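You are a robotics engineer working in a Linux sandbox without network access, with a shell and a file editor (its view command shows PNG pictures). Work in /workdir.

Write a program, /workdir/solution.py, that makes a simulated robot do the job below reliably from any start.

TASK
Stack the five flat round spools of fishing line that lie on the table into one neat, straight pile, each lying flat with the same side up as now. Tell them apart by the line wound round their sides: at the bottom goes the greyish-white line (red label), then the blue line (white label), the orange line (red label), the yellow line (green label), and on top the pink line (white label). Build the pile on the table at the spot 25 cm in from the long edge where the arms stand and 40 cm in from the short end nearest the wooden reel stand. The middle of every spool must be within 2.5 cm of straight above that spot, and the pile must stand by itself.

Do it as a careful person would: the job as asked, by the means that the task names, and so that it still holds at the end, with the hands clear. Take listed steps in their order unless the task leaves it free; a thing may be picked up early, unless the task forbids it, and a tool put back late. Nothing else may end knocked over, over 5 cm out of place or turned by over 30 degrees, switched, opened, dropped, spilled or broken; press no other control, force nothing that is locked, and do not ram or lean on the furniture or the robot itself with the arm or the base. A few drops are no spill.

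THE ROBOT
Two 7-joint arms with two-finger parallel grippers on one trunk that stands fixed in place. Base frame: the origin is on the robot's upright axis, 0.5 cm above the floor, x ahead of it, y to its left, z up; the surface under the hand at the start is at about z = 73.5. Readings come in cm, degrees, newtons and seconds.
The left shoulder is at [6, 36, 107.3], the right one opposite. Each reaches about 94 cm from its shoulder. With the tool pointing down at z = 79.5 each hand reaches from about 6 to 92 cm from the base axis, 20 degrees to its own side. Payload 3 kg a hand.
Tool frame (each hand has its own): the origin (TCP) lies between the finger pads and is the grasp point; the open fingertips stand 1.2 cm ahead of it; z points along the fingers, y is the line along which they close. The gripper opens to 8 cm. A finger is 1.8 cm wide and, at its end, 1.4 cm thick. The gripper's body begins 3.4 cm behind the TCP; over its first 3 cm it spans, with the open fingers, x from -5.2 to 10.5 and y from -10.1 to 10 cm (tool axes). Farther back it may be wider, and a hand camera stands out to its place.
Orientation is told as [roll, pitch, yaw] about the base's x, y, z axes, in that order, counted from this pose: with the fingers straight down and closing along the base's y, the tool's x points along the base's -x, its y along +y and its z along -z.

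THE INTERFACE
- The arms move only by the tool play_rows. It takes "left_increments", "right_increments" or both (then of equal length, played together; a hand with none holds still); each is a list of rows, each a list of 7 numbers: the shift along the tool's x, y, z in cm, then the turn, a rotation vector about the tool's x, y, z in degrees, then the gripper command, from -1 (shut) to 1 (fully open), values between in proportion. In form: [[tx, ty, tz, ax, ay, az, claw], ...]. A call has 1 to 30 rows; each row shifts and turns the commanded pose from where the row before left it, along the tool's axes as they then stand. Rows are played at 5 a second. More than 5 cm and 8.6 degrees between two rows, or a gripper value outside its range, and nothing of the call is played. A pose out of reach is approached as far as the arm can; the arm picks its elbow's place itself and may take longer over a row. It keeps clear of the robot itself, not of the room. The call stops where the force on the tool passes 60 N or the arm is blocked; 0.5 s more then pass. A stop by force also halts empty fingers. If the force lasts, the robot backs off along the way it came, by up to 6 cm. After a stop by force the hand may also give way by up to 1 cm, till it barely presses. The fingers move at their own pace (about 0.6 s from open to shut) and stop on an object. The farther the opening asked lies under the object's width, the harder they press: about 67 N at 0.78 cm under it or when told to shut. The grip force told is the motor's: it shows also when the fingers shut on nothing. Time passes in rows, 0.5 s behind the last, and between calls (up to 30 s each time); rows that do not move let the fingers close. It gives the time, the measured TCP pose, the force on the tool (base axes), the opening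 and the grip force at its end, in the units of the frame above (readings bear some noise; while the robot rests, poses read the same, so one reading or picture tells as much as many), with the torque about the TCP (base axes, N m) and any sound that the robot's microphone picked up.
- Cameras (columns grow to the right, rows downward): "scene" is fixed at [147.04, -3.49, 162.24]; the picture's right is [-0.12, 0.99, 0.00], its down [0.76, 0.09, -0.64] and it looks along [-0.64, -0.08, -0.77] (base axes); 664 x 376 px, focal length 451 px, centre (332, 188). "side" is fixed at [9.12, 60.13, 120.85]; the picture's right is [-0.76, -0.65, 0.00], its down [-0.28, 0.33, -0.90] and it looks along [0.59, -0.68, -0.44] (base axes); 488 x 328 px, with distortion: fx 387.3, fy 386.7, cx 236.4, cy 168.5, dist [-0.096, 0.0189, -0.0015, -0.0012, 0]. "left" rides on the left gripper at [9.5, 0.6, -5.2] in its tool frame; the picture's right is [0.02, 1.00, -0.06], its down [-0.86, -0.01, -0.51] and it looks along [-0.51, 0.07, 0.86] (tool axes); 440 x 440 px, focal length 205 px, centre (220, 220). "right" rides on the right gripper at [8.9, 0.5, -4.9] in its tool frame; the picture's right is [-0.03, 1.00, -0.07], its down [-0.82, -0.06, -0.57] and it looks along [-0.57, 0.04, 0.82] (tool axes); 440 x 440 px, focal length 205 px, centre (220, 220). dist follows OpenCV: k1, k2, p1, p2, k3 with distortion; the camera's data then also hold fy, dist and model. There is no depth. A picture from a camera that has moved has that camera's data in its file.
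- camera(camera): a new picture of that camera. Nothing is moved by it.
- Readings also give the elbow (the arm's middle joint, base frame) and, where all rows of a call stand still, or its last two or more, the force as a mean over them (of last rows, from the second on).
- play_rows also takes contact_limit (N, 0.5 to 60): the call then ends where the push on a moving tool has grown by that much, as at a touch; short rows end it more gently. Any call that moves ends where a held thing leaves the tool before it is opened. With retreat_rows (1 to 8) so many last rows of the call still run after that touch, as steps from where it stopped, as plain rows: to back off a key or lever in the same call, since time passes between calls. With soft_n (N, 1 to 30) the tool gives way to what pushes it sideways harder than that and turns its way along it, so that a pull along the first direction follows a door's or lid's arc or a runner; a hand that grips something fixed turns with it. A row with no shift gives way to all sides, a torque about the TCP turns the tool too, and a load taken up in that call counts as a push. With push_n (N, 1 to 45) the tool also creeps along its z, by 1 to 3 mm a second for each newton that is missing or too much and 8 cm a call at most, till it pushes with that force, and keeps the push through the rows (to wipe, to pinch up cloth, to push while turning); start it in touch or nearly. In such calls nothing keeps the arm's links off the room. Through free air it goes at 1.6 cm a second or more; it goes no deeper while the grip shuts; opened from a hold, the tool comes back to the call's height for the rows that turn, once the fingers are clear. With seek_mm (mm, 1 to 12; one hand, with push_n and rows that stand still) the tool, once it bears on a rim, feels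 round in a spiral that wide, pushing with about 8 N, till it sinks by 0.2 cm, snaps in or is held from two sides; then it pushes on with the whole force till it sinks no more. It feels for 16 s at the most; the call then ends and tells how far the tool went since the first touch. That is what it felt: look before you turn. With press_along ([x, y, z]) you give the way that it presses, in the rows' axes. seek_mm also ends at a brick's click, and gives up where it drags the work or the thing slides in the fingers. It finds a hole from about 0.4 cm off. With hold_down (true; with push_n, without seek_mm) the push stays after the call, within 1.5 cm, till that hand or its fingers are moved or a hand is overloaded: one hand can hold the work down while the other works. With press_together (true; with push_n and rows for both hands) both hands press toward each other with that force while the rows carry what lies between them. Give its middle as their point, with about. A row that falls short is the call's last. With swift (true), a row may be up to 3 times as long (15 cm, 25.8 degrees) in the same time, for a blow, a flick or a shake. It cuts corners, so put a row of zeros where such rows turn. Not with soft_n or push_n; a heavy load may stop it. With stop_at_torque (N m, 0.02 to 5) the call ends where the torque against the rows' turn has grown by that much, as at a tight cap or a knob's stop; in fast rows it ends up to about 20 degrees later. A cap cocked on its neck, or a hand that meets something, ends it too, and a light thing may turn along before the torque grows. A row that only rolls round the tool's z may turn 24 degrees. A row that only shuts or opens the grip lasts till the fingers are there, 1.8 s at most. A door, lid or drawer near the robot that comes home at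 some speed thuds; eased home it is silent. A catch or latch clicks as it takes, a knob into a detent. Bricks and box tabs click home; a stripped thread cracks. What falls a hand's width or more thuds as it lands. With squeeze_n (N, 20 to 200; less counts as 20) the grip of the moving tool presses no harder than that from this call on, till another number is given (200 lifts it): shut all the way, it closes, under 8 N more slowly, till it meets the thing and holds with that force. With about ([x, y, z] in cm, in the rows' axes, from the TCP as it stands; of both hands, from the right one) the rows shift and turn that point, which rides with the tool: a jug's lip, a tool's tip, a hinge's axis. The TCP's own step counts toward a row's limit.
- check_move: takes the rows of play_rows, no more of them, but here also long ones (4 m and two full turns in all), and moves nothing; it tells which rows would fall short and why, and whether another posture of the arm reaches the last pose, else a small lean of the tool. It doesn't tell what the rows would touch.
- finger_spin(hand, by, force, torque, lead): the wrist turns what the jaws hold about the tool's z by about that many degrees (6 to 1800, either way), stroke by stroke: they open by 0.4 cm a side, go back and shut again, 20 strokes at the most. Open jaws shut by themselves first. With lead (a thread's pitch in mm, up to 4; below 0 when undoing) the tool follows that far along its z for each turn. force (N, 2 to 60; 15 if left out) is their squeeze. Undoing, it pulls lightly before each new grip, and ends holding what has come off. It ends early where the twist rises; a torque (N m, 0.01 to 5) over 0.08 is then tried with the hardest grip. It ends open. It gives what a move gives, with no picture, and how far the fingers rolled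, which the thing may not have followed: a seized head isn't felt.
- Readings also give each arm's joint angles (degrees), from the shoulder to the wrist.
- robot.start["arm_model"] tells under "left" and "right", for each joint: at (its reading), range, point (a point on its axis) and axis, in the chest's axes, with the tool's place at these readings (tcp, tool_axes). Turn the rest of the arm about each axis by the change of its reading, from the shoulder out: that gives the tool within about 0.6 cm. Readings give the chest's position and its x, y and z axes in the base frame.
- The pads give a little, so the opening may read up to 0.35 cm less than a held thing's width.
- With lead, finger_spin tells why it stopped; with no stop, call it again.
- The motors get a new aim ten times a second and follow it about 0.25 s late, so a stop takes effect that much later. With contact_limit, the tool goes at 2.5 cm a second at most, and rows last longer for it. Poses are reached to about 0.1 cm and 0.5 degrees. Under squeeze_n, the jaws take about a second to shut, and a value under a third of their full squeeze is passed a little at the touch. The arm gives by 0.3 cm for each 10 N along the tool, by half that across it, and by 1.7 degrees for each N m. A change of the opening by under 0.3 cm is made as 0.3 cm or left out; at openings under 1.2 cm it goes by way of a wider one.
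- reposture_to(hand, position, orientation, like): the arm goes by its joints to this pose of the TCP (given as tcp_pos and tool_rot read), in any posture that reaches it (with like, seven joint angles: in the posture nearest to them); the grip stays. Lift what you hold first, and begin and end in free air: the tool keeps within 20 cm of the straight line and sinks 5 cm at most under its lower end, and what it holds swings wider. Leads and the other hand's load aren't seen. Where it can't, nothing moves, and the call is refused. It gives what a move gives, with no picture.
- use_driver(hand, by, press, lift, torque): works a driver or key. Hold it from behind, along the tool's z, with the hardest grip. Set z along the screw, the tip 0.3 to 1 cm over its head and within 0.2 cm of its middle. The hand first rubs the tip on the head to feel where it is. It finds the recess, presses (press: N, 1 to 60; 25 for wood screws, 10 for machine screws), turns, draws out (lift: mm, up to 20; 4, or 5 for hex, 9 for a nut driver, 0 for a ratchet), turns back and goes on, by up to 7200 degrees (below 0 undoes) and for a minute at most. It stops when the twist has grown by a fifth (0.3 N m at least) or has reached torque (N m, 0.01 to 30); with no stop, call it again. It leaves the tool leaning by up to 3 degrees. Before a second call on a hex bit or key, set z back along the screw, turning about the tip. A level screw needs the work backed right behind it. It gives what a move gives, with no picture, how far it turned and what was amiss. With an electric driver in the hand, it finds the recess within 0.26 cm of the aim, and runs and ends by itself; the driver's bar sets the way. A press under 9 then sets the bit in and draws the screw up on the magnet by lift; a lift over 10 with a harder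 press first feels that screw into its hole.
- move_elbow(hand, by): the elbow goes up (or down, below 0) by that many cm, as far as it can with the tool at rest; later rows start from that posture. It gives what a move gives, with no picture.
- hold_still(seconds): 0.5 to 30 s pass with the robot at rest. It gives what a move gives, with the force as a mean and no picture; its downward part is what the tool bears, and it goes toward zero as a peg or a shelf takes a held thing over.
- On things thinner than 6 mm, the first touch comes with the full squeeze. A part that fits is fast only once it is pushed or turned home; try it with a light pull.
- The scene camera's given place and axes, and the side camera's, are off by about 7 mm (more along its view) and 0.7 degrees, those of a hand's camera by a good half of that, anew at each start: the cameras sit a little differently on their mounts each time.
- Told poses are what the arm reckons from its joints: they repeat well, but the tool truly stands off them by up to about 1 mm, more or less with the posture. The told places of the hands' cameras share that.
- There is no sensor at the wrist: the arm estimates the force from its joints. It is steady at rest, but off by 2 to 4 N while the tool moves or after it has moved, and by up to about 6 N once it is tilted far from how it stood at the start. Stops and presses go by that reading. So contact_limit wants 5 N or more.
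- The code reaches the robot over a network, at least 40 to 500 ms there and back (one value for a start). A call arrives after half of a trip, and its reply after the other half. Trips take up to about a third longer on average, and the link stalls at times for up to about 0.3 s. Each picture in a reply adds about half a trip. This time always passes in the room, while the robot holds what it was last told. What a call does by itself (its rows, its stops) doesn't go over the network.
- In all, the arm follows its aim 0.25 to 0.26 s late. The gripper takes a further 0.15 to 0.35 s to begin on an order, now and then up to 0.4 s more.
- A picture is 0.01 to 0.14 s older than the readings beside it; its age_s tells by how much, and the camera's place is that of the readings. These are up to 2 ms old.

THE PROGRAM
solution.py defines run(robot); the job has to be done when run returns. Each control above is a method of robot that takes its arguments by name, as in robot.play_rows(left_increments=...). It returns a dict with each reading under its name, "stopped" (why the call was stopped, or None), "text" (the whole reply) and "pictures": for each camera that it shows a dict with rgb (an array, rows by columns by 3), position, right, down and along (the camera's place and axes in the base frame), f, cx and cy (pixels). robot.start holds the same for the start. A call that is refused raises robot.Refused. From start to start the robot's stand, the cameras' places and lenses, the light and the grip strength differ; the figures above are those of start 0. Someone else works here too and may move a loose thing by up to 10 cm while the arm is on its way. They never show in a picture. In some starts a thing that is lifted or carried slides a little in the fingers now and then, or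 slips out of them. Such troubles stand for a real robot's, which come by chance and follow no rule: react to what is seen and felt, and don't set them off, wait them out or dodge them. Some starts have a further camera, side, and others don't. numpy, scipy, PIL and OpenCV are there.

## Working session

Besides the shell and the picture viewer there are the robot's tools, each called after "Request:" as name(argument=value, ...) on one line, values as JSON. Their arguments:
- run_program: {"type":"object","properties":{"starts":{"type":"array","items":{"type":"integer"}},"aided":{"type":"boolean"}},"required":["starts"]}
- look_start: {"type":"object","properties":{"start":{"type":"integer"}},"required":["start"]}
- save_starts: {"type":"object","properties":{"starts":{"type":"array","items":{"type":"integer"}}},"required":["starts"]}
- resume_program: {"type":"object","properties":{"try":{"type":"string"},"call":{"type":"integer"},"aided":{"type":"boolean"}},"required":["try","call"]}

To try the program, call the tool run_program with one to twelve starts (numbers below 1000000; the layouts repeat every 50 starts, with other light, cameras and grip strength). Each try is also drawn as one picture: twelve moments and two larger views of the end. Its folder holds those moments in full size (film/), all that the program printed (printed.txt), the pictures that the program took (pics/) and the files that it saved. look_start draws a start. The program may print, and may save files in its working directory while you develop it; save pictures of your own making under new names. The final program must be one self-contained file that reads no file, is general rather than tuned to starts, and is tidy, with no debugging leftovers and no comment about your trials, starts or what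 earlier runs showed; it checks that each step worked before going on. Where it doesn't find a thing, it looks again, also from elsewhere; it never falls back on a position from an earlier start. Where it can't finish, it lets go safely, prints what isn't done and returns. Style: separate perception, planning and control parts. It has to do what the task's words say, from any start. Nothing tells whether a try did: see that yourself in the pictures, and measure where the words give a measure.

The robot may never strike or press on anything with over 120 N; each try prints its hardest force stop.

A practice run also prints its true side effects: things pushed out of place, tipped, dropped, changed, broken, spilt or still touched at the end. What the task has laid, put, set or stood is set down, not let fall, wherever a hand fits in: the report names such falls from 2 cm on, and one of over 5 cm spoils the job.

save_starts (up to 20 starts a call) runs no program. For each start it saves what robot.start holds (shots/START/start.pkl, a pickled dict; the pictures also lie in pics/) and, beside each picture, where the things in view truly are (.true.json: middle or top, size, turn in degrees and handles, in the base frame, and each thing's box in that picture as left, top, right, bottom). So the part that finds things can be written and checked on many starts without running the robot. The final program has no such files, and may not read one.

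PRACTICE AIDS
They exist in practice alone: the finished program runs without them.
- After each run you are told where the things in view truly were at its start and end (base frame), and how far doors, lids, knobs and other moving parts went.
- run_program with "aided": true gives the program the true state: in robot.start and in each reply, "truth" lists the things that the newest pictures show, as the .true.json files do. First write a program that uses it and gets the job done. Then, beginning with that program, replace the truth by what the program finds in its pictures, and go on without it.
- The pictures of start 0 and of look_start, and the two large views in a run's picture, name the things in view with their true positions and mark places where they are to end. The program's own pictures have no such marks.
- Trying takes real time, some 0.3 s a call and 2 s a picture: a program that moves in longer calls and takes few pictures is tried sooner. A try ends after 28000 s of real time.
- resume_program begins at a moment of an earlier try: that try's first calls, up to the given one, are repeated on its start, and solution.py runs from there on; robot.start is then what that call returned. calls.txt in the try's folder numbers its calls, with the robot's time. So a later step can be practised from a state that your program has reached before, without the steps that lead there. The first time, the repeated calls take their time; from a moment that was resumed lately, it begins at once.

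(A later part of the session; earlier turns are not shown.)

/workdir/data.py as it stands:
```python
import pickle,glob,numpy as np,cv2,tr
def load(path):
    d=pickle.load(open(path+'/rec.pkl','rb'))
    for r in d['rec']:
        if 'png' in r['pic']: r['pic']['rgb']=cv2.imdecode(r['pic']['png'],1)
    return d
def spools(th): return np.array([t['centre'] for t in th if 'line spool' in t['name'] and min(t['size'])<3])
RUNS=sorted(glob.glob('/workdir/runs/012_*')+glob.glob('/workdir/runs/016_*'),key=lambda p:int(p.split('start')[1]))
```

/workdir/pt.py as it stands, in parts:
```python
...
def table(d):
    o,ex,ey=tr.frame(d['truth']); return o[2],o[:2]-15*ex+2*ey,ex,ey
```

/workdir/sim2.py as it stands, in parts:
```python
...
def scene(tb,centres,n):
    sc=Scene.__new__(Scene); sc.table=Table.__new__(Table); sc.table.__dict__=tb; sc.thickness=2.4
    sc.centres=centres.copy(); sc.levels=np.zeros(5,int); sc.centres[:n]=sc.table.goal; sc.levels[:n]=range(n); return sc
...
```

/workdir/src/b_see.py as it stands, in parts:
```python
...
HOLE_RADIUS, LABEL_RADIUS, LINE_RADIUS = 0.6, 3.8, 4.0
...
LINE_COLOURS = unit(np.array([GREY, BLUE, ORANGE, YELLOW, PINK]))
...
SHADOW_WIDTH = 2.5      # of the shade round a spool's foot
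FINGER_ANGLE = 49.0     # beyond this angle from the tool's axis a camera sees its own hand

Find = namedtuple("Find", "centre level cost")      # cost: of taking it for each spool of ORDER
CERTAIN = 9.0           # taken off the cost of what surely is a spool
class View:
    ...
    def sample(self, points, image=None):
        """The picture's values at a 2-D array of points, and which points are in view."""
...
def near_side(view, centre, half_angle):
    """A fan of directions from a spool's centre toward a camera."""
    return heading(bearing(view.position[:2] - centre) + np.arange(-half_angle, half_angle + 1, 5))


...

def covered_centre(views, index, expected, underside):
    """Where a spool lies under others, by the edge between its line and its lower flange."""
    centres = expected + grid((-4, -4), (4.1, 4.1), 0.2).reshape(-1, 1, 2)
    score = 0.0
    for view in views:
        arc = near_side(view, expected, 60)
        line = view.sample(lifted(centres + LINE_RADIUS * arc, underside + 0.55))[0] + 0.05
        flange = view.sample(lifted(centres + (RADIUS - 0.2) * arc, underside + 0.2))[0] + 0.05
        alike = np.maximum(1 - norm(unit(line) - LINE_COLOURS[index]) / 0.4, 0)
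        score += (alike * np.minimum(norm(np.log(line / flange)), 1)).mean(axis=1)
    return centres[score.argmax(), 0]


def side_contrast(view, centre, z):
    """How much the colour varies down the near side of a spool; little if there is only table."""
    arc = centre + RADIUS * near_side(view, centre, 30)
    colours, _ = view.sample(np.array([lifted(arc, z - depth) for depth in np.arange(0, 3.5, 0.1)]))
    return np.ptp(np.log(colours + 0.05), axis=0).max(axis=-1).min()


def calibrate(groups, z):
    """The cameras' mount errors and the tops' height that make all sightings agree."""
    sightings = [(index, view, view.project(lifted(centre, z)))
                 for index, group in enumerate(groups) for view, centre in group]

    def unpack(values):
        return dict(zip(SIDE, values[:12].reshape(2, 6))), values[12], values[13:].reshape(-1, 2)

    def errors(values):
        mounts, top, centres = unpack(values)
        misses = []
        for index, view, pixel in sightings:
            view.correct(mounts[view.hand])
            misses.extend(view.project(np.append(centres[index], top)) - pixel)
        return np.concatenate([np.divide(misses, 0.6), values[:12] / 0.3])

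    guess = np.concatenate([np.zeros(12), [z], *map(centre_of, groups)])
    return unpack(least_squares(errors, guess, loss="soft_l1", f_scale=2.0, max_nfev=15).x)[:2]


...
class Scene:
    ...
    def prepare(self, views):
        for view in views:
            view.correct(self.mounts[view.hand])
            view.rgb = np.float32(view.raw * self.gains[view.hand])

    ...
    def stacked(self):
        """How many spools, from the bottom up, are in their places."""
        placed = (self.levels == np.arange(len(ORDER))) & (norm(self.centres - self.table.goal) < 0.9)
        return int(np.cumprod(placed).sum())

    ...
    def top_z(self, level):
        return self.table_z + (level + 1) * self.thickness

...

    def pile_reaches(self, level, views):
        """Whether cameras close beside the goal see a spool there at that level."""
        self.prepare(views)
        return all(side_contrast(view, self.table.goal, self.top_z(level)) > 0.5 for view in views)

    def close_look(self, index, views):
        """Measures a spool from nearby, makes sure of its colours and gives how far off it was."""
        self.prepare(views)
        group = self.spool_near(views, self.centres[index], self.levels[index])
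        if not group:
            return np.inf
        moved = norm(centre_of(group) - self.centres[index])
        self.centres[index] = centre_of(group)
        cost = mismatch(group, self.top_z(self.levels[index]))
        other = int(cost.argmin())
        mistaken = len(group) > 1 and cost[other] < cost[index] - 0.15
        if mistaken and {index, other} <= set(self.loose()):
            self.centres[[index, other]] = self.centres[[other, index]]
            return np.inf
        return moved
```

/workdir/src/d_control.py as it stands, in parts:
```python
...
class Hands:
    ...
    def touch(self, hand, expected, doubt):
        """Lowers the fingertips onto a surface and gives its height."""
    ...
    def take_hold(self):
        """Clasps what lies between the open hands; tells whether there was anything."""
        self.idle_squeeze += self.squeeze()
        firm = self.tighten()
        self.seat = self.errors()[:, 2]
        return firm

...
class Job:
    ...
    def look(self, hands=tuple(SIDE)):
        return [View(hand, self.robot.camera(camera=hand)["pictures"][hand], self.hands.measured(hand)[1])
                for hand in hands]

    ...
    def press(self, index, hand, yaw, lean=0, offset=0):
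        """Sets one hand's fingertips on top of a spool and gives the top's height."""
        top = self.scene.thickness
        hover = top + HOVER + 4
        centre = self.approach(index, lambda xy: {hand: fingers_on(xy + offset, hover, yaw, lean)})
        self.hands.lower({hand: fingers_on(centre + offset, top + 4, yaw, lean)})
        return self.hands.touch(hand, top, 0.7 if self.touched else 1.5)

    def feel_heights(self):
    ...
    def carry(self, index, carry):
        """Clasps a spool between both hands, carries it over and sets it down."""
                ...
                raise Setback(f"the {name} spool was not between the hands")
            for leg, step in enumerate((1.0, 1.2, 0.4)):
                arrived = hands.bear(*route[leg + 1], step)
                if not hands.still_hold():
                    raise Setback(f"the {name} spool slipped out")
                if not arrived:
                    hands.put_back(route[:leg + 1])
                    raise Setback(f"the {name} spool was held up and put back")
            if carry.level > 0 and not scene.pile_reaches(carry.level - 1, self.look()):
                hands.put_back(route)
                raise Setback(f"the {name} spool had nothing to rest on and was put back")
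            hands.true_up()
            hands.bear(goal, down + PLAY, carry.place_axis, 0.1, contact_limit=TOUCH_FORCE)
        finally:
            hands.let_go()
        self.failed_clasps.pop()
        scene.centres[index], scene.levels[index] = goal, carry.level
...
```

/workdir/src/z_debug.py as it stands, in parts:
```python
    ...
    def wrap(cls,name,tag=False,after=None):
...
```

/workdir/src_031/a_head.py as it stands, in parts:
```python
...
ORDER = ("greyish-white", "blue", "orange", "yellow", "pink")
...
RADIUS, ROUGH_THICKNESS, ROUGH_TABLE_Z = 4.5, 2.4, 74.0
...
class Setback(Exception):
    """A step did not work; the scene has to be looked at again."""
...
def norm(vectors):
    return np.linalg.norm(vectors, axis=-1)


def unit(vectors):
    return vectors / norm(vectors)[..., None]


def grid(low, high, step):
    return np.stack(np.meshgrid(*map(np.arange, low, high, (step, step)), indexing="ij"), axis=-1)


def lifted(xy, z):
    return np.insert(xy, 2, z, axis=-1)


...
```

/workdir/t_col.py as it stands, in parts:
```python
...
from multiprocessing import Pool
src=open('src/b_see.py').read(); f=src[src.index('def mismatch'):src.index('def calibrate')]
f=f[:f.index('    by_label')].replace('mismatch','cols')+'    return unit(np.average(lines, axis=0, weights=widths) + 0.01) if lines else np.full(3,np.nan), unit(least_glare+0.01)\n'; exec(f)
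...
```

```bash
cd /workdir && cat src/c_plan.py; cat src/z_debug.py
```

```text
# ------------------------------------------------------------------ planning

OPENING = 4.0           # between the fingers of a hand, all the time
FINGERTIP = 1.2         # the fingertips stand this far ahead of the TCP
FINGER_HALF_WIDTH = 0.9
LEAN = 18.0             # clasping hands lean apart to make room for the wrists
CLASP_HEIGHT = 2.1      # of the TCP over the underside of a clasped spool
OPEN_GAP = 1.2          # between fingertips and rim on the way down and up
LEAD = 1.5              # sliding fingers press this far ahead of a spool's middle
TRAVEL_HEIGHT = 30.0
AMPLE = 3.0             # more clearance than this is of little use
MARGINS = (1.2, 0.3)    # the least clearance: as a rule, and as a last resort
SPOOL_CREDIT = 1.2      # spools are known this much better than the mapped things

CLASP_AXES = np.arange(-50, 51, 10)
RAYS = heading(np.arange(0, 360, 10))[:, None] * np.arange(0, 36, 1.5)[:, None]

CROWDED_Y = -20.0       # farther right, the left arm reaches across the right one
SHOULDER = np.array([6.0, 36.0, 107.3 - ROUGH_TABLE_Z])
HAND_LENGTH, WRIST_OFFSET = 20.7, 8.8
FOLDED, STRETCHED = 28.0, 70.5      # shoulder to wrist; folded arms crowd each other
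HAND_BOXES = (          # x, y and z ranges in the tool frame
    ((-1.0, 1.0), (2.0, 4.0), (-3.4, 1.2)),         # fingers
    ((-1.0, 1.0), (-4.0, -2.0), (-3.4, 1.2)),
    ((-3.0, 3.0), (-10.2, 10.2), (-11.0, -3.4)),    # palm
    ((-5.2, 10.2), (-3.0, 3.0), (-6.4, -4.4)),      # camera and its bracket
    ((-5.2, 13.0), (-3.0, 3.0), (-11.0, -6.4)),
    ((-6.0, 6.0), (-9.0, 9.0), (-22.0, -11.0)),     # flange
)
HAND_POINTS = np.array([
    (x, y, z) for xs, ys, zs in HAND_BOXES
    for x in np.linspace(*xs, int(np.ceil(np.ptp(xs) / 3)) + 1)
    for y in np.linspace(*ys, int(np.ceil(np.ptp(ys) / 3)) + 1) for z in zs])

Slide = namedtuple("Slide", "hand yaw lean offset to")
Carry = namedtuple("Carry", "pick_axis place_axis height to level")


def clasp(centre, height, axis, gap):
    """Poses of both hands facing each other, their fingertips `gap` off a spool's rim."""
    out = np.sqrt(RADIUS ** 2 - (OPENING / 2) ** 2) + gap
    out += heading(LEAN) @ [FINGER_HALF_WIDTH, FINGERTIP]
    return {hand: np.array([*(centre + side * out * heading(axis + 90)),
                            height, axis - 90 * side, LEAN])
            for hand, side in SIDE.items()}


def fingers_on(centre, height, yaw, lean):
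    """The pose that brings a hand's fingertips down to that height."""
    return np.array([*centre, height + tip_drop(lean), yaw, lean])


def tip_drop(lean):
    return heading(abs(lean)) @ [FINGERTIP, FINGER_HALF_WIDTH]


def arm_shape(hand, pose, shifts):
    """Spheres that cover a hand and its wrist, for each of the pose's sideways shifts.

    Gives their centres, their radii and the wrist's distance from the shoulder.
    """
    axes = tool_axes(0, -pose[4], pose[3])
    tcp = pose[:3] + np.pad(shifts, ((0, 0), (0, 1)))
    shoulder = SHOULDER * [1, SIDE[hand], 1]
    head = tcp - HAND_LENGTH * axes[:, 2]
    elbow = 0.6 * shoulder + 0.4 * head + [0, 0, 20]
    back = unit((elbow - head) @ axes[:, :2] @ axes[:, :2].T)
    inward = SIDE[hand] * np.cross(back, axes[:, 2])
    wrist = head + WRIST_OFFSET * back
    arm = np.stack([wrist + 7 * inward, wrist + 2 * inward, wrist - 3 * inward,
                    wrist + 3 * inward + 10 * unit(elbow - wrist)], axis=1)
    centres = np.concatenate([tcp[:, None] + HAND_POINTS @ axes.T, arm], axis=1)
    radii = np.concatenate([np.zeros(len(HAND_POINTS)), [6.5, 6.5, 6.5, 9.0]])
    return centres, radii, norm(wrist - shoulder)


class Planner:
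    """Chooses moves by their clearance from the mapped things and from `spools`,
    a list of (centre, height of the top)."""

    def __init__(self, table, heights):
        self.table = table
        solid = heights[:, :, None] > np.arange(50) + 0.25
        self.distance = ndimage.distance_transform_edt(~solid) - 0.5

    def clearance(self, centres, radii, spools):
        cells = np.moveaxis(centres - [*AREA[0], 0.5], -1, 0)
        room = ndimage.map_coordinates(self.distance, cells, order=1, mode="nearest")
        for centre, top in spools:
            beside = norm(centres[..., :2] - centre) - RADIUS
            room = np.minimum(room, np.maximum(beside, centres[..., 2] - top) + SPOOL_CREDIT)
        return room - radii

    def hand_room(self, poses, spools, shifts=((0.0, 0.0),)):
        """The hands' clearance, also from the ends of their reach, at each shift of their poses."""
        rooms = []
        for hand, pose in poses.items():
            centres, radii, stretch = arm_shape(hand, pose, np.asarray(shifts))
            rooms += [self.clearance(centres, radii, spools).min(axis=1), 1.2 * (STRETCHED - stretch)]
            if len(poses) == 2:
                rooms.append((stretch - FOLDED) / 4)
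        return np.min(rooms, axis=0)

    def clasp_room(self, centre, underside, spools, shifts=((0.0, 0.0),)):
        """The clearance and the awkwardness of a clasp, for each of CLASP_AXES and each shift."""
        rooms = np.array([
            self.hand_room(clasp(centre, underside + CLASP_HEIGHT, axis, OPEN_GAP), spools, shifts)
            for axis in CLASP_AXES])
        places = centre + shifts
        skew = np.abs(CLASP_AXES[:, None] - bearing(places))
        crowding = np.maximum(CROWDED_Y - places[:, 1], 0)
        return np.where(skew < 46, rooms, -np.inf), 0.004 * skew + 0.006 * crowding ** 2

    def table_room(self, places, spools):
        """The clearance of a spool lying at these places, also from the table's edges."""
        room = self.clearance(lifted(places, 1.0), RADIUS, spools)
        return np.minimum(room, self.table.inset(places) - RADIUS - 1.0)

    def slide_shifts(self, centre, spools):
        """Straight slides on which a spool meets nothing and stays well on the table."""
        room = self.table_room(centre + RAYS, spools)
        free = np.logical_and.accumulate(room > np.minimum(room[:, :1] - 0.2, AMPLE - 0.5), axis=1)
        return RAYS[free & (norm(RAYS) > 2.5)]

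    def slide(self, centre, shift, top, spools):
        """The best hand and posture for a slide, and the clearance that they leave."""
        offset = LEAD * unit(shift)
        track = offset + np.linspace(0, 1, int(norm(shift) / 3) + 2)[:, None] * shift
        options = []
        for hand, side in SIDE.items():
            for yaw, lean in product(-side * np.arange(-60, 121, 10), (0, 15, -15, 25, -30)):
                room = self.hand_room({hand: fingers_on(centre, top, yaw, lean)}, spools, track).min()
                awkward = 0.002 * (abs(yaw) + 4 * abs(lean) - side * centre[1])
                options.append((worth(room) - awkward, room, Slide(hand, yaw, lean, offset, centre + shift)))
        return max(options, key=lambda option: option[0])[1:]

    def touches(self, spools):
        """A spool and a bare place beside it that one upright hand can touch alike."""
        options = []
        for (index, (centre, top)), hand, yaw in product(enumerate(spools), SIDE, (-60, 0, 60)):
            shifts = (RADIUS + 7) * heading(np.arange(0, 360, 20))
            bare = self.hand_room({hand: fingers_on(centre, 0, yaw, 0)}, spools, shifts)
            above = self.hand_room({hand: fingers_on(centre, top, yaw, 0)}, [])
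            room = np.minimum(np.minimum(bare, above), self.table.inset(centre + shifts) - 8)
            options.append((worth(room.max()) - 0.001 * abs(yaw),
                            index, hand, yaw, centre + shifts[room.argmax()]))
        return max(options, key=lambda option: option[0])[1:]

    def way(self, start, end, over, spools):
        """The best height for a clasped spool between two (x, y, axis), above the height `over`.

        Gives its worth, the clearance on the way and the height.
        """
        options = []
        for extra in (0.0, 2.0, 4.0, 8.0, 16.0, 24.0):
            height, room = over + AMPLE - SPOOL_CREDIT + extra, np.inf
            for *xy, axis in np.linspace(start, end, 12):
                rim = lifted(xy + RADIUS * heading(np.arange(0, 360, 30)), height)
                poses = clasp(np.array(xy), height + CLASP_HEIGHT, axis, 0.0)
                room = min(room, self.hand_room(poses, spools)[0],
                           self.clearance(rim, 0.0, spools).min())
            options.append((worth(room) - 0.15 * extra, room, height))
            if room > AMPLE - 0.1:
                break
        return max(options)

    def transfer(self, scene, index, avoid, margin):
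        """How to get a loose spool onto the pile: a Carry, a Slide that leads to one, or None.

        `avoid` lists clasps, as (centre, axis), that have failed.
        """
        centre, goal, spools = scene.centres[index], self.table.goal, scene.others(index)
        pile_top = index * scene.thickness
        shifts = np.vstack([np.zeros(2), self.slide_shifts(centre, spools)])
        pick_room, cost = self.clasp_room(centre, 0, spools, shifts)
        place_room, place_cost = np.squeeze(self.clasp_room(goal, pile_top, spools))
        cost += 0.4 * (norm(shifts) > 0) + 0.01 * norm(shifts)
        for at, axis in avoid:
            cost += (np.abs(CLASP_AXES[:, None] - axis) < 15) & (norm(centre + shifts - at) < 4)
        promise = worth(pick_room) - cost
        best, best_score, slides = None, -np.inf, {0: (np.inf, None)}
        for flat in np.argsort(-promise, axis=None)[:150]:
            a, s = np.unravel_index(flat, promise.shape)
            if promise[a, s] <= best_score + 0.05:
                break
            b = np.argmax(worth(place_room) - place_cost - 0.002 * np.abs(CLASP_AXES - CLASP_AXES[a]))
            pick_axis, place_axis = CLASP_AXES[[a, b]]
            if s not in slides:
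                slides[s] = self.slide(centre, shifts[s], scene.thickness, spools)
            slide_room, slide = slides[s]
            way_worth, way_room, height = self.way(
                [*(centre + shifts[s]), pick_axis], [*goal, place_axis], pile_top, spools)
            score = promise[a, s] + worth(slide_room) + way_worth
            room = min(pick_room[a, s], place_room[b], slide_room, way_room)
            if room > margin and score > best_score:
                best, best_score = slide or Carry(pick_axis, place_axis, height, goal, index), score
        return best

    def take_off(self, scene, index, margin):
        """A Carry that sets the pile's top spool on a free place of the table, or None."""
        centre, spools = scene.centres[index], scene.others(index)
        underside = scene.levels[index] * scene.thickness
        shifts = RAYS[norm(RAYS) > 3 * RADIUS]
        pick_room, pick_cost = np.squeeze(self.clasp_room(centre, underside, spools))
        place_room, cost = self.clasp_room(centre, 0, spools, shifts)
        place_room = np.minimum(place_room, self.table_room(centre + shifts, spools))
        a = np.argmax(worth(pick_room) - pick_cost)
        for flat in np.argsort(cost - worth(place_room), axis=None)[:150]:
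            b, s = np.unravel_index(flat, cost.shape)
            (pick_axis, place_axis), to = CLASP_AXES[[a, b]], centre + shifts[s]
            _, way_room, height = self.way([*centre, pick_axis], [*to, place_axis], underside, spools)
            if min(pick_room[a], place_room[b, s], way_room) > margin:
                return Carry(pick_axis, place_axis, height, to, 0)
        return None

    def make_room(self, scene, index, needed, margin):
        """A Slide that takes a spool into the open and away from the `needed` places, or None."""
        def freedom(xy):
            rooms = [norm(xy - place) - RADIUS for place in needed]
            rooms.append(self.clearance(lifted(xy, 6.0), 0.0, []))
            return np.sqrt(np.clip(rooms, 0, 3 * RADIUS)).sum(axis=0)

        centre, spools = scene.centres[index], scene.others(index)
        shifts = self.slide_shifts(centre, spools)
        gain = freedom(centre + shifts) - freedom(centre[None]) - 0.02 * norm(shifts)
        for s in np.argsort(-gain)[:(gain > 0.2).sum()]:
            room, slide = self.slide(centre, shifts[s], scene.thickness, spools)
            if room > margin:
                return slide
        return None


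def possible_moves(planners, scene, avoid, margin):
    """Yields (spool, move or None), the most direct and most cautious first.

    What lies wrongly on the pile comes off; then the lowest missing spool goes on,
    if need be after room has been made for it.
    """
    index, goal = scene.stacked(), scene.table.goal
    top = int(scene.levels.argmax())
    if scene.levels[top] >= max(index, 1):
        for planner in planners:
            yield top, planner.take_off(scene, top, margin)
    elif index > 0 or norm(scene.centres[1:] - goal).min() > 2 * RADIUS + 0.5:
        for planner in planners:
            yield index, planner.transfer(scene, index, avoid, margin)
    needed = [goal, scene.centres[index]]
    loose = sorted(scene.loose(), key=lambda i: norm(scene.centres[i] - needed).min())
    for planner, i in product(planners, loose):
        yield i, planner.make_room(scene, i, needed[:1] if i == index else needed, margin)


def next_move(planners, scene, avoid):
    """The spool to move next, and how."""
    for margin in MARGINS:
        for index, move in possible_moves(planners, scene, avoid, margin):
            if move:
                return index, move
    raise Setback(f"there is no room to get at the {ORDER[scene.stacked()]} spool")


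def worth(room):
    """What a clearance counts for: 0 at best, falling steeply once it is short of ample."""
    return np.minimum(room - AMPLE, 0) + 0.05 * np.minimum(room - 2 * AMPLE, 0)




# ---- practice-only recording
import pickle as _pk, time as _tm
_run=run
def run(robot):
    log=open('log.txt','w'); rec=[]; T=globals().get('TRUTH',{})
    def P(*a): print(*a,file=log); log.flush()
    globals()['LOG']=P
    np.set_printoptions(precision=2,suppress=True,linewidth=200)
    T['start']=T['now']=robot.start.get('truth'); T['all']=list(T['start'] or [])
    st={'last':robot.start,'tag':'','n':0}
    def sp(r): return [(np.round(t['centre'],1).tolist(),t['tilt']) for t in r.get('truth') or [] if 'line spool' in t['name'] and min(t['size'])<3]
    class Proxy:
        start=robot.start; Refused=robot.Refused
        def __getattr__(s,k): return getattr(robot,k)
        def play_rows(s,**k):
            st['n']+=1
            try: r=robot.play_rows(**k)
            except robot.Refused as e:
                P('   REFUSED',e); raise
            st['last']=r
            P('      #%d t%.0f'%(st['n'],r['t']),*[f"{h[0]} {r[h+'_tcp_pos']} {r[h+'_tool_rot']} F{r[h+'_force']}" for h in SIDE if h+'_increments' in k],k.get('contact_limit',''),('STOP '+r['stopped']) if r['stopped'] else '',*[x for x in r['text'].split('\n') if 'sound' in x or 'heard' in x])
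            if r.get('truth') and len(k)>1 and 'left_increments' in k and 'right_increments' in k:
                m=(np.array(r['left_tcp_pos'])+r['right_tcp_pos'])/2; q=[x for x in sp(r) if np.linalg.norm(x[0]-m)<2]
                if q: P('         HELD',q[0])
            return r
        def reposture_to(s,**k):
            st['n']+=1; h=k['hand']; b=st['last']
            try: r=robot.reposture_to(**k)
            except robot.Refused as e:
                P('   REPOSTURE REFUSED',e); raise
            st['last']=r; P('   REPOSTURE',h,'dt%.0f'%(r['t']-b['t']),b[h+'_joint angles'],r[h+'_joint angles'],k['position'],r[h+'_tcp_pos'],r['stopped']); return r
        def check_move(s,**k):
            st['n']+=1; r=robot.check_move(**k); P('      check',r['text'][:200]); return r
        def camera(s,camera):
            st['n']+=1
            r=robot.camera(camera=camera); p=dict(r['pictures'][camera])
            p['png']=cv2.imencode('.png',p.pop('rgb'))[1]
            if r.get('truth'):
                T['now']=r['truth']; T['all']+=r['truth']
            rec.append(dict(tag=st['tag'],n=st['n'],hand=camera,pic=p,truth=r.get('truth'),state={k:v for k,v in st['last'].items() if k not in('pictures','truth','text','arm_model')}))
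            return r
    def wrap(cls,name,tag=False,after=None):
        if not hasattr(cls,name): return
        f=getattr(cls,name); f=getattr(f,'orig',f)
        def g(self,*a,**k):
            t0=_tm.process_time()
            if tag:
                st['tag']=name+(str(a[0]) if a and isinstance(a[0],(int,np.integer)) else ''); P('>',name,*a)
            try: r=f(self,*a,**k)
            except Setback as e:
                P('  SETBACK in',name,e); raise
            if after: P('  ',name,'->',after(self,r,a),'cpu %.1f'%(_tm.process_time()-t0))
            return r
        g.orig=f; setattr(cls,name,g)
    for n in ('survey','review','feel_heights','slide','carry'): wrap(Job,n,tag=True)
    wrap(Planner,'transfer',after=lambda s,r,a:r); wrap(Planner,'take_off',after=lambda s,r,a:r); wrap(Planner,'make_room',after=lambda s,r,a:r)
    wrap(Hands,'touch',after=lambda s,r,a:round(r+s.table_z,2))
    wrap(Scene,'__init__',after=lambda s,r,a:('goal',s.table.goal,'z',round(s.table_z,2),s.mounts))
    wrap(Scene,'update',after=lambda s,r,a:(r,s.centres.round(1).tolist(),s.levels,'pic',len(rec)))
    wrap(Scene,'side_look',after=lambda s,r,a:(a[0],(s.centres-s.table.goal)[:a[0]].round(1).tolist(),'pic',len(rec))); wrap(Scene,'pile_reaches',after=lambda s,r,a:[round(float(side_contrast(v,s.table.goal,s.top_z(a[0]))),2) for v in a[1]])
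    wrap(Scene,'close_look',after=lambda s,r,a:(r,s.centres[a[0]],'pic',len(rec)))
    wrap(Scene,'settle_heights',after=lambda s,r,a:(s.table_z,s.thickness))
    try: _run(Proxy())
    finally:
        P('END t',st['last']['t'])
        _pk.dump(dict(rec=rec,truth=T['start']),open('rec.pkl','wb'))
```

```bash
cd /workdir && sed -i 's/self.seat = self.errors()\[:, 2\]/self.seat = self.errors()/' src/d_control.py && grep -n "self.seat" src/d_control.py && cat t_side.py && cat t_rim.py && cat mkclose.py && cat pt.py
```

```text
33:        self.seat = 0.0     # the hands' errors when they took hold
139:        errors = self.errors() - self.seat
156:        self.seat = self.errors()
181:        self.gap, self.seat = OPEN_GAP, 0.0
from mkrev import *
D=pickle.load(open('side.pkl','rb'))
def scores(views,index,expected,z,half=50,up=0.55,out=4.3):
    offsets = grid((-4, -4), (4.1, 4.1), 0.2).reshape(-1, 2); score=0
    for view in views:
        arc = heading(bearing(view.position[:2] - expected) + np.arange(-half, half+1, 5))
        line, flange = [view.sample(lifted(expected + offsets[:, None] + radius * arc, z + height))[0] + 0.05 for radius, height in ((LINE_RADIUS, up), (out, 0.2))]
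        alike = np.maximum(1 - norm(unit(line) - LINE_COLOURS[index]) / 0.4, 0)
        score = score + (alike * np.minimum(norm(np.log(line / flange)), 1)).mean(axis=1)
    return offsets,score
if __name__=='__main__':
  np.set_printoptions(precision=1); E=[]; M=[]
  for name,d in D.items():
    sc=mkscene(d['scene'])
    for st in d['steps']:
        V=views(st); sc.prepare(V)
        for i in range(st['level']):
            o,s=scores(V,i,sc.table.goal,sc.top_z(i-1)); e=norm(o[s.argmax()]-st['true'][i]); near=norm(o)<.85
            m=s[near].max()-s[~near].max(); E.append(e)
            if norm(st['true'][i])<.6: M.append(m)
            if e>.5 or (norm(st['true'][i])<.6 and m<.1) or (norm(st['true'][i])>1.1 and m>-.1): print(name[4:],st['n'],f"{i}/{st['level']}",st['true'][i],o[s.argmax()],'%.2f %.2f'%(s[near].max(),s[~near].max()))
  np.set_printoptions(precision=2); print(len(E),np.percentile(E,[50,90,99]),'margin',np.percentile(M,[0,5,50]))
from mkrev import *
import collections
D=pickle.load(open('close.pkl','rb'))
def rim(view, centre, underside):
    spokes = centre + np.arange(RADIUS - 2.5, RADIUS + 1.5, 0.1)[:, None, None] * near_side(view, centre, 30)
    colours, _ = view.sample(lifted(spokes, underside))
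    return np.ptp(np.log(colours + 0.05), axis=0).max(axis=-1).min()
A=collections.defaultdict(list)
for name,d in D.items():
    sc=mkscene(d['scene'])
    for st in d['steps']:
        V=views(st); sc.prepare(V); f=lambda o:rim(V[0],st['centre']+o,sc.top_z(st['level']-1))
        A[st['kind'],st['i']].append([f(0),*[f(6*heading(a)) for a in range(0,360,45)]])
for k in sorted(A): a=np.array(A[k]); print(k,len(a),'there',np.percentile(a[:,0],[0,10,50]),'moved',np.percentile(a[:,1:],[50,80,90,100]))
from mkrev import *
import sys,os
def one(p):
    R=load(p)['rec']; t=open(p+'/log.txt').read()
    sc=Scene([mkview(r) for r in R[:12]])
    z,th=[float(x) for x in re.search(r'settle_heights -> \(np.float64\(([\d.]+)\), np.float64\(([\d.]+)',t).groups()]
    sc.settle_heights(z-sc.table_z,z+th-sc.table_z); out=[]
    strip=lambda r:dict(r,truth=None,pic={a:b for a,b in r['pic'].items() if a!='rgb'})
    for m in re.finditer(r"close_look -> \(np.float64\(([\d.e-]+)\), array\((\[.*\])\), 'pic', (\d+)\)",t):
        r=R[int(m[3])-1]
        if r['tag'].startswith('slide'): out.append(dict(kind='steep',i=int(r['tag'][-1]),level=0,centre=np.array(eval(m[2])),recs=[strip(r)]))
    for r in R:
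        s=r['state']
        if r['tag'].startswith('carry') and s['left_force'][1]-s['right_force'][1]>12 and r['truth'] and r['tag']!='carry0':
            i=int(r['tag'][-1])-1; S=spools(r['truth']); S=S[(norm(S[:,:2]-sc.table.goal)<5)&(abs(S[:,2]-sc.top_z(i)+1.2)<.5)]
            if len(S): out.append(dict(kind='pile',i=i,level=i,centre=S[0,:2],recs=[strip(r)]))
    d=dict(sc.__dict__); d['table']=sc.table.__dict__
    return p.split('/')[-1],dict(scene=d,steps=out)
pickle.dump(dict(Pool(2).map(one,sorted(p for a in ('021','025','026','034') for p in glob.glob(f'runs/{a}_*')))),open('close.pkl','wb'))
from data import *
exec(''.join(open(f'/workdir/src/{f}.py').read() for f in ('a_head','b_see','c_plan','d_control')))
np.set_printoptions(precision=2,suppress=True,linewidth=200)
from PIL import Image
def mkview(r): return View(r['hand'],r['pic'],tool_axes(*r['state'][r['hand']+'_tool_rot']))
def table(d):
    o,ex,ey=tr.frame(d['truth']); return o[2],o[:2]-15*ex+2*ey,ex,ey
```

```bash
cd /workdir && cat ev.py; cat t_upd.py; cat sim2.py; ls runs | tail -30; ls *.pkl; nproc
```

```text
from data import *
import sys,re
np.set_printoptions(precision=1,suppress=True)
for p in sorted(glob.glob(f'/workdir/runs/{sys.argv[1]}*')):
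    L=open(p+'/log.txt').read()
    seq=''.join({'survey':'V','feel_heights':'h','slide':'s','carry':'C'}.get(m[0],'')+(m[1] if m[0] in('slide','carry') else '')+('!' if m[2] else '') for m in re.findall(r'^> (\w+) ?(\d?)|(SETBACK)',L,re.M))
    print(p.split('/')[-1],seq,re.findall(r'settle_heights -> \(np.float64\(([\d.]{0,5}).*?\(([\d.]{0,4})',L),[x[:70] for x in re.findall(r'STOP stopped in row \d+[^:]*: (.*)',L) if 'changed by as much' not in x],re.findall(r'.*(?:sound|heard).*',L)[:3])
from mkrev import *
import pt,itertools,sys
D=pickle.load(open('rev.pkl','rb'))
M=[]
def lsa(C):
    c=sorted(C[range(5),q].sum() for q in itertools.permutations(range(C.shape[1]),5)) if C.shape[1]<9 else [0,9]
    M.append(c[1]-c[0]); return linear_sum_assignment(C)
pt.linear_sum_assignment=lsa
def one(name):
    d=D[name]; sc=mkscene(d['scene']); out=[]; M.clear(); far=0
    sc.table.goal=np.array([float(x) for x in re.search(r"'goal', array\(\[\s*([\d.]+)\s*,\s*(-?[\d.]+)",open(f'runs/{name}/log.txt').read()).groups()])
    for st in d['steps']:
        if st['prev'].startswith('carry'):
            i=int(st['prev'][-1])
            if st['levels'][i]==i and norm(st['centres'][i]-sc.table.goal)<2 or name.endswith('129'): sc.centres[i]=sc.table.goal; sc.levels[i]=i
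        elif st['prev'].startswith('slide'):
            i=int(st['prev'][-1]); sc.centres[i]=st['centres'][i]
        ok=sc.update(views(st))
        old=int(np.cumprod((st['levels']==np.arange(5))&(norm(st['centres']-sc.table.goal)<.9)).sum())
        if old>1: far=max(far,norm(sc.centres[:old-1]-sc.table.goal).max())
        if ok!=st['ok'] or sc.stacked()!=old or (sc.levels!=st['levels']).any() or norm(sc.centres-st['centres']).max()>1.1:
            print(f"{name} {st['prev']} {ok} {sc.stacked()}/{old} {sc.levels} {norm(sc.centres-sc.table.goal)} m{M[-1]:.2f}")
    return '%s m%.2f f%.1f'%(name[9:],min(M),far)
print(' | '.join(Pool(2).map(one,[k for k in D if not sys.argv[1:] or k[9:] in sys.argv[1:]])))
from pt import *
import sys,time,os
from multiprocessing import Pool
np.set_printoptions(precision=0,suppress=True)
D=pickle.load(open('maps.pkl','rb')); KEYS=list(D)
def scene(tb,centres,n):
    sc=Scene.__new__(Scene); sc.table=Table.__new__(Table); sc.table.__dict__=tb; sc.thickness=2.4
    sc.centres=centres.copy(); sc.levels=np.zeros(5,int); sc.centres[:n]=sc.table.goal; sc.levels[:n]=range(n); return sc
def play(sc,pls,upto):
    out=[]; loc=lambda c:np.array([(c-sc.table.goal)@sc.table.inward,(c-sc.table.goal)@sc.table.along])
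    used=[]
    for k,p in enumerate(pls):
        for name in ('transfer','make_room','take_off'):
            def g(*a,f=getattr(Planner,name),p=p,tag='!'*k+('m' if name=='make_room' else '')):
                r=f(p,*a); used.append(tag); return r
            setattr(p,name,g)
    for it in range(12):
        i=sc.stacked()
        if i>=upto: break
        try: j,m=next_move(pls,sc,[])
        except Setback: out.append(f'{i}:NONE'); break
        if isinstance(m,Carry): out.append(f'{used[-1]}C{j}({m.pick_axis},{m.place_axis},{loc(m.to) if loc(m.to).any() else str()})'); sc.centres[j]=m.to; sc.levels[j]=m.level
        else: out.append(f'{used[-1]}S{j}({m.hand[0]}{m.yaw}/{m.lean},{loc(m.to)})'); sc.centres[j]=m.to
    else: out.append('LOOP NONE')
    return out
def setup(seed):
    rng=np.random.default_rng(seed); s=KEYS[seed%len(KEYS)]; d=D[s]; i=int(os.environ.get('V',rng.integers(5)))
    sc=scene(d['table'],d['centres'],i); pls=[Planner(sc.table,h) for h in d['maps']]
    box=[t for t in tr.truth(s%50) if t['name']=='tackle box']
    for _ in range(300):
        c=sc.centres[i]+rng.uniform(5,10)*heading(rng.uniform(0,360))
        if box:
            b=box[0]; q=np.abs(np.array([heading(b['yaw']),heading(b['yaw']+90)])@(c-b['centre'][:2]))-np.array(b['size'][:2])/2
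            if norm(np.maximum(q,0))<5: continue
        if pls[1].clearance(np.array([[*c,1.]]),RADIUS,[])[0]>-0.3 and sc.table.inset(c)>5 and min(norm(c-p) for p,_ in sc.others(i))>9.5: sc.centres[i]=c; break
    return s,i,sc,pls
def one(seed):
    s,i,sc,pls=setup(seed); t0=time.time(); c=sc.centres[i]-sc.table.goal
    return ' '.join([f'{seed}/{s} {i}@{np.array([c@sc.table.inward,c@sc.table.along])}',*play(sc,pls,i+1),'%.0fs'%(time.time()-t0)])
if __name__=='__main__':
    for r in Pool(2).imap(one,map(int,sys.argv[1:])): print(r,flush=True)
029_start58
029_start9
030_start129
030_start134
030_start58
030_start9
031_start138
031_start139
031_start140
031_start141
031_start142
031_start143
031_start144
031_start145
031_start147
031_start148
032_start141
032_start143
032_start144
032_start145
032_start147
033_start129
033_start134
033_start143
033_start147
034_start131
034_start143
034_start145
034_start147
034_start58
close.pkl
maps.pkl
rev.pkl
side.pkl
2
```

```bash
cd /workdir && python3 - <<'E'
import re
p='src/b_see.py'; s=open(p).read()
old=s[s.index('def covered_centre'):s.index('def calibrate')]
new='''def covered_centre(views, index, expected, underside):
    """Where a spool lies under others, by the edge between its line and its lower flange."""
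    centres = expected + grid((-4, -4), (4.1, 4.1), 0.2).reshape(-1, 1, 2)
    score = 0.1 * (norm(centres[:, 0] - expected) < IN_PLACE)      # the benefit of the doubt
    for view in views:
        arc = near_side(view, expected, 50)
        line = view.sample(lifted(centres + LINE_RADIUS * arc, underside + 0.55))[0] + 0.05
        flange = view.sample(lifted(centres + (RADIUS - 0.2) * arc, underside + 0.2))[0] + 0.05
        alike = np.maximum(1 - norm(unit(line) - LINE_COLOURS[index]) / 0.4, 0)
        score += (alike * np.minimum(norm(np.log(line / flange)), 1)).mean(axis=1)
    return centres[score.argmax(), 0]


def rim_contrast(view, centre, underside):
    """How much the colour varies across the near side of a spool; little if there is only table."""
    radii = RADIUS + np.arange(-2.5, 1.5, 0.1)
    colours, _ = view.sample(lifted(centre + radii[:, None, None] * near_side(view, centre, 30), underside))
    return np.ptp(np.log(colours + 0.05), axis=0).max(axis=-1).min()


'''
s=s.replace(old,new)
old=s[s.index('    def pile_reaches'):s.index('    def close_look')]
new='''    def lies_at(self, centre, level, views):
        """Whether cameras close beside a place see a spool there at that level."""
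        self.prepare(views)
        return all(rim_contrast(view, centre, self.top_z(level - 1)) > 0.4 for view in views)

'''
s=s.replace(old,new)
s=s.replace("(norm(self.centres - self.table.goal) < 0.9)","(norm(self.centres - self.table.goal) < IN_PLACE)")
s=s.replace("FINGER_ANGLE = 49.0     # beyond this angle from the tool's axis a camera sees its own hand\n","FINGER_ANGLE = 49.0     # beyond this angle from the tool's axis a camera sees its own hand\nIN_PLACE = 0.9          # a spool farther off the pile's axis is laid again\n")
open(p,'w').write(s)
p='src/d_control.py'; s=open(p).read()
s=s.replace("not scene.pile_reaches(carry.level - 1, self.look())","not scene.lies_at(goal, carry.level - 1, self.look())")
s=s.replace('''        return self.hands.touch(hand, top, 0.7 if self.touched else 1.5)
''','''        top = self.hands.touch(hand, top, 0.7 if self.touched else 1.5)
        if not self.scene.lies_at(centre, 0, self.look([hand])):
            raise Setback(f"the {ORDER[index]} spool is not under the fingers")
        return top
''')
open(p,'w').write(s)
p='src/z_debug.py'; s=open(p).read()
s=s.replace("wrap(Scene,'pile_reaches',after=lambda s,r,a:[round(float(side_contrast(v,s.table.goal,s.top_z(a[0]))),2) for v in a[1]])","wrap(Scene,'lies_at',after=lambda s,r,a:[round(float(rim_contrast(v,a[0],s.top_z(a[1]-1))),2) for v in a[2]])")
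open(p,'w').write(s)
E
grep -n "covered_centre" -A1 src/b_see.py; cat mkside.py; cat mkrev.py | head -40
```

```text
138:def covered_centre(views, index, expected, underside):
139-    """Where a spool lies under others, by the edge between its line and its lower flange."""
--
370:            self.centres[index] = covered_centre(views, index, self.table.goal, self.top_z(index))
371-
from mkrev import *
import sys
def one(p):
    R=load(p)['rec']; t=open(p+'/log.txt').read()
    sc=Scene([mkview(r) for r in R[:12]])
    z,th=[float(x) for x in re.search(r'settle_heights -> \(np.float64\(([\d.]+)\), np.float64\(([\d.]+)',t).groups()]
    sc.settle_heights(z-sc.table_z,z+th-sc.table_z); out=[]
    for m in re.finditer(r"side_look -> \((\d), .*'pic', (\d+)\)",t):
        n=int(m[2]); S=spools(R[n-1]['truth']); S=S[norm(S[:,:2]-sc.table.goal)<5]; S=S[S[:,2].argsort()]
        out.append(dict(level=int(m[1]),n=n,true=S[:,:2]-sc.table.goal,recs=[dict(r,truth=None,pic={a:b for a,b in r['pic'].items() if a!='rgb'}) for r in R[n-2:n]]))
    d=dict(sc.__dict__); d['table']=sc.table.__dict__
    return p.split('/')[-1],dict(scene=d,steps=out)
import os
D=pickle.load(open('side.pkl','rb')) if os.path.exists('side.pkl') else {}
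D.update(Pool(2).map(one,sorted(glob.glob(f'runs/{sys.argv[1]}_*')))); pickle.dump(D,open('side.pkl','wb'))
# caches, for each run with real perception, the Scene after its touch + the review views with logged results
from pt import *
import re
from multiprocessing import Pool
runs=[p for a in ('020_*','021_*','025_*','026_*') for p in sorted(glob.glob('/workdir/runs/'+a))]
def one(p):
    R=load(p)['rec']; t=open(p+'/log.txt').read()
    sc=Scene([mkview(r) for r in R[:12]]); a,b=[float(x) for x in re.findall(r'touch -> ([\d.]+)',t)[:2]]
    z,th=[float(x) for x in re.search(r'settle_heights -> \(np.float64\(([\d.]+)\), np.float64\(([\d.]+)',t).groups()]
    sc.settle_heights(z-sc.table_z,z+th-sc.table_z); out=[]
    for m in re.finditer(r"update -> \((\w+), (\[\[.*\]\]), array\((.*)\), 'pic', (\d+)\)",t):
        n=int(m[4]); k=2 if R[n-1]['tag']=='review' else 12
        rs=[dict(r,truth=None,pic={a:b for a,b in r['pic'].items() if a!='rgb'}) for r in R[n-k:n]]
        out.append(dict(ok=m[1]=='True',centres=np.array(eval(m[2])),levels=np.array(eval(m[3])),recs=rs,prev=R[n-k-1]['tag'] if n>k else ''))
    d=dict(sc.__dict__); d['table']=sc.table.__dict__
    return p.split('/')[-1],dict(scene=d,steps=out)
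if __name__=='__main__': pickle.dump(dict(Pool(2).map(one,runs)),open('rev.pkl','wb'))
def mkscene(d):
    sc=Scene.__new__(Scene); sc.__dict__=dict(d); sc.table=Table.__new__(Table); sc.table.__dict__=d['table']; return sc
def views(st):
    for r in st['recs']: r['pic']['rgb']=cv2.imdecode(r['pic']['png'],1)
    return [mkview(r) for r in st['recs']]
```

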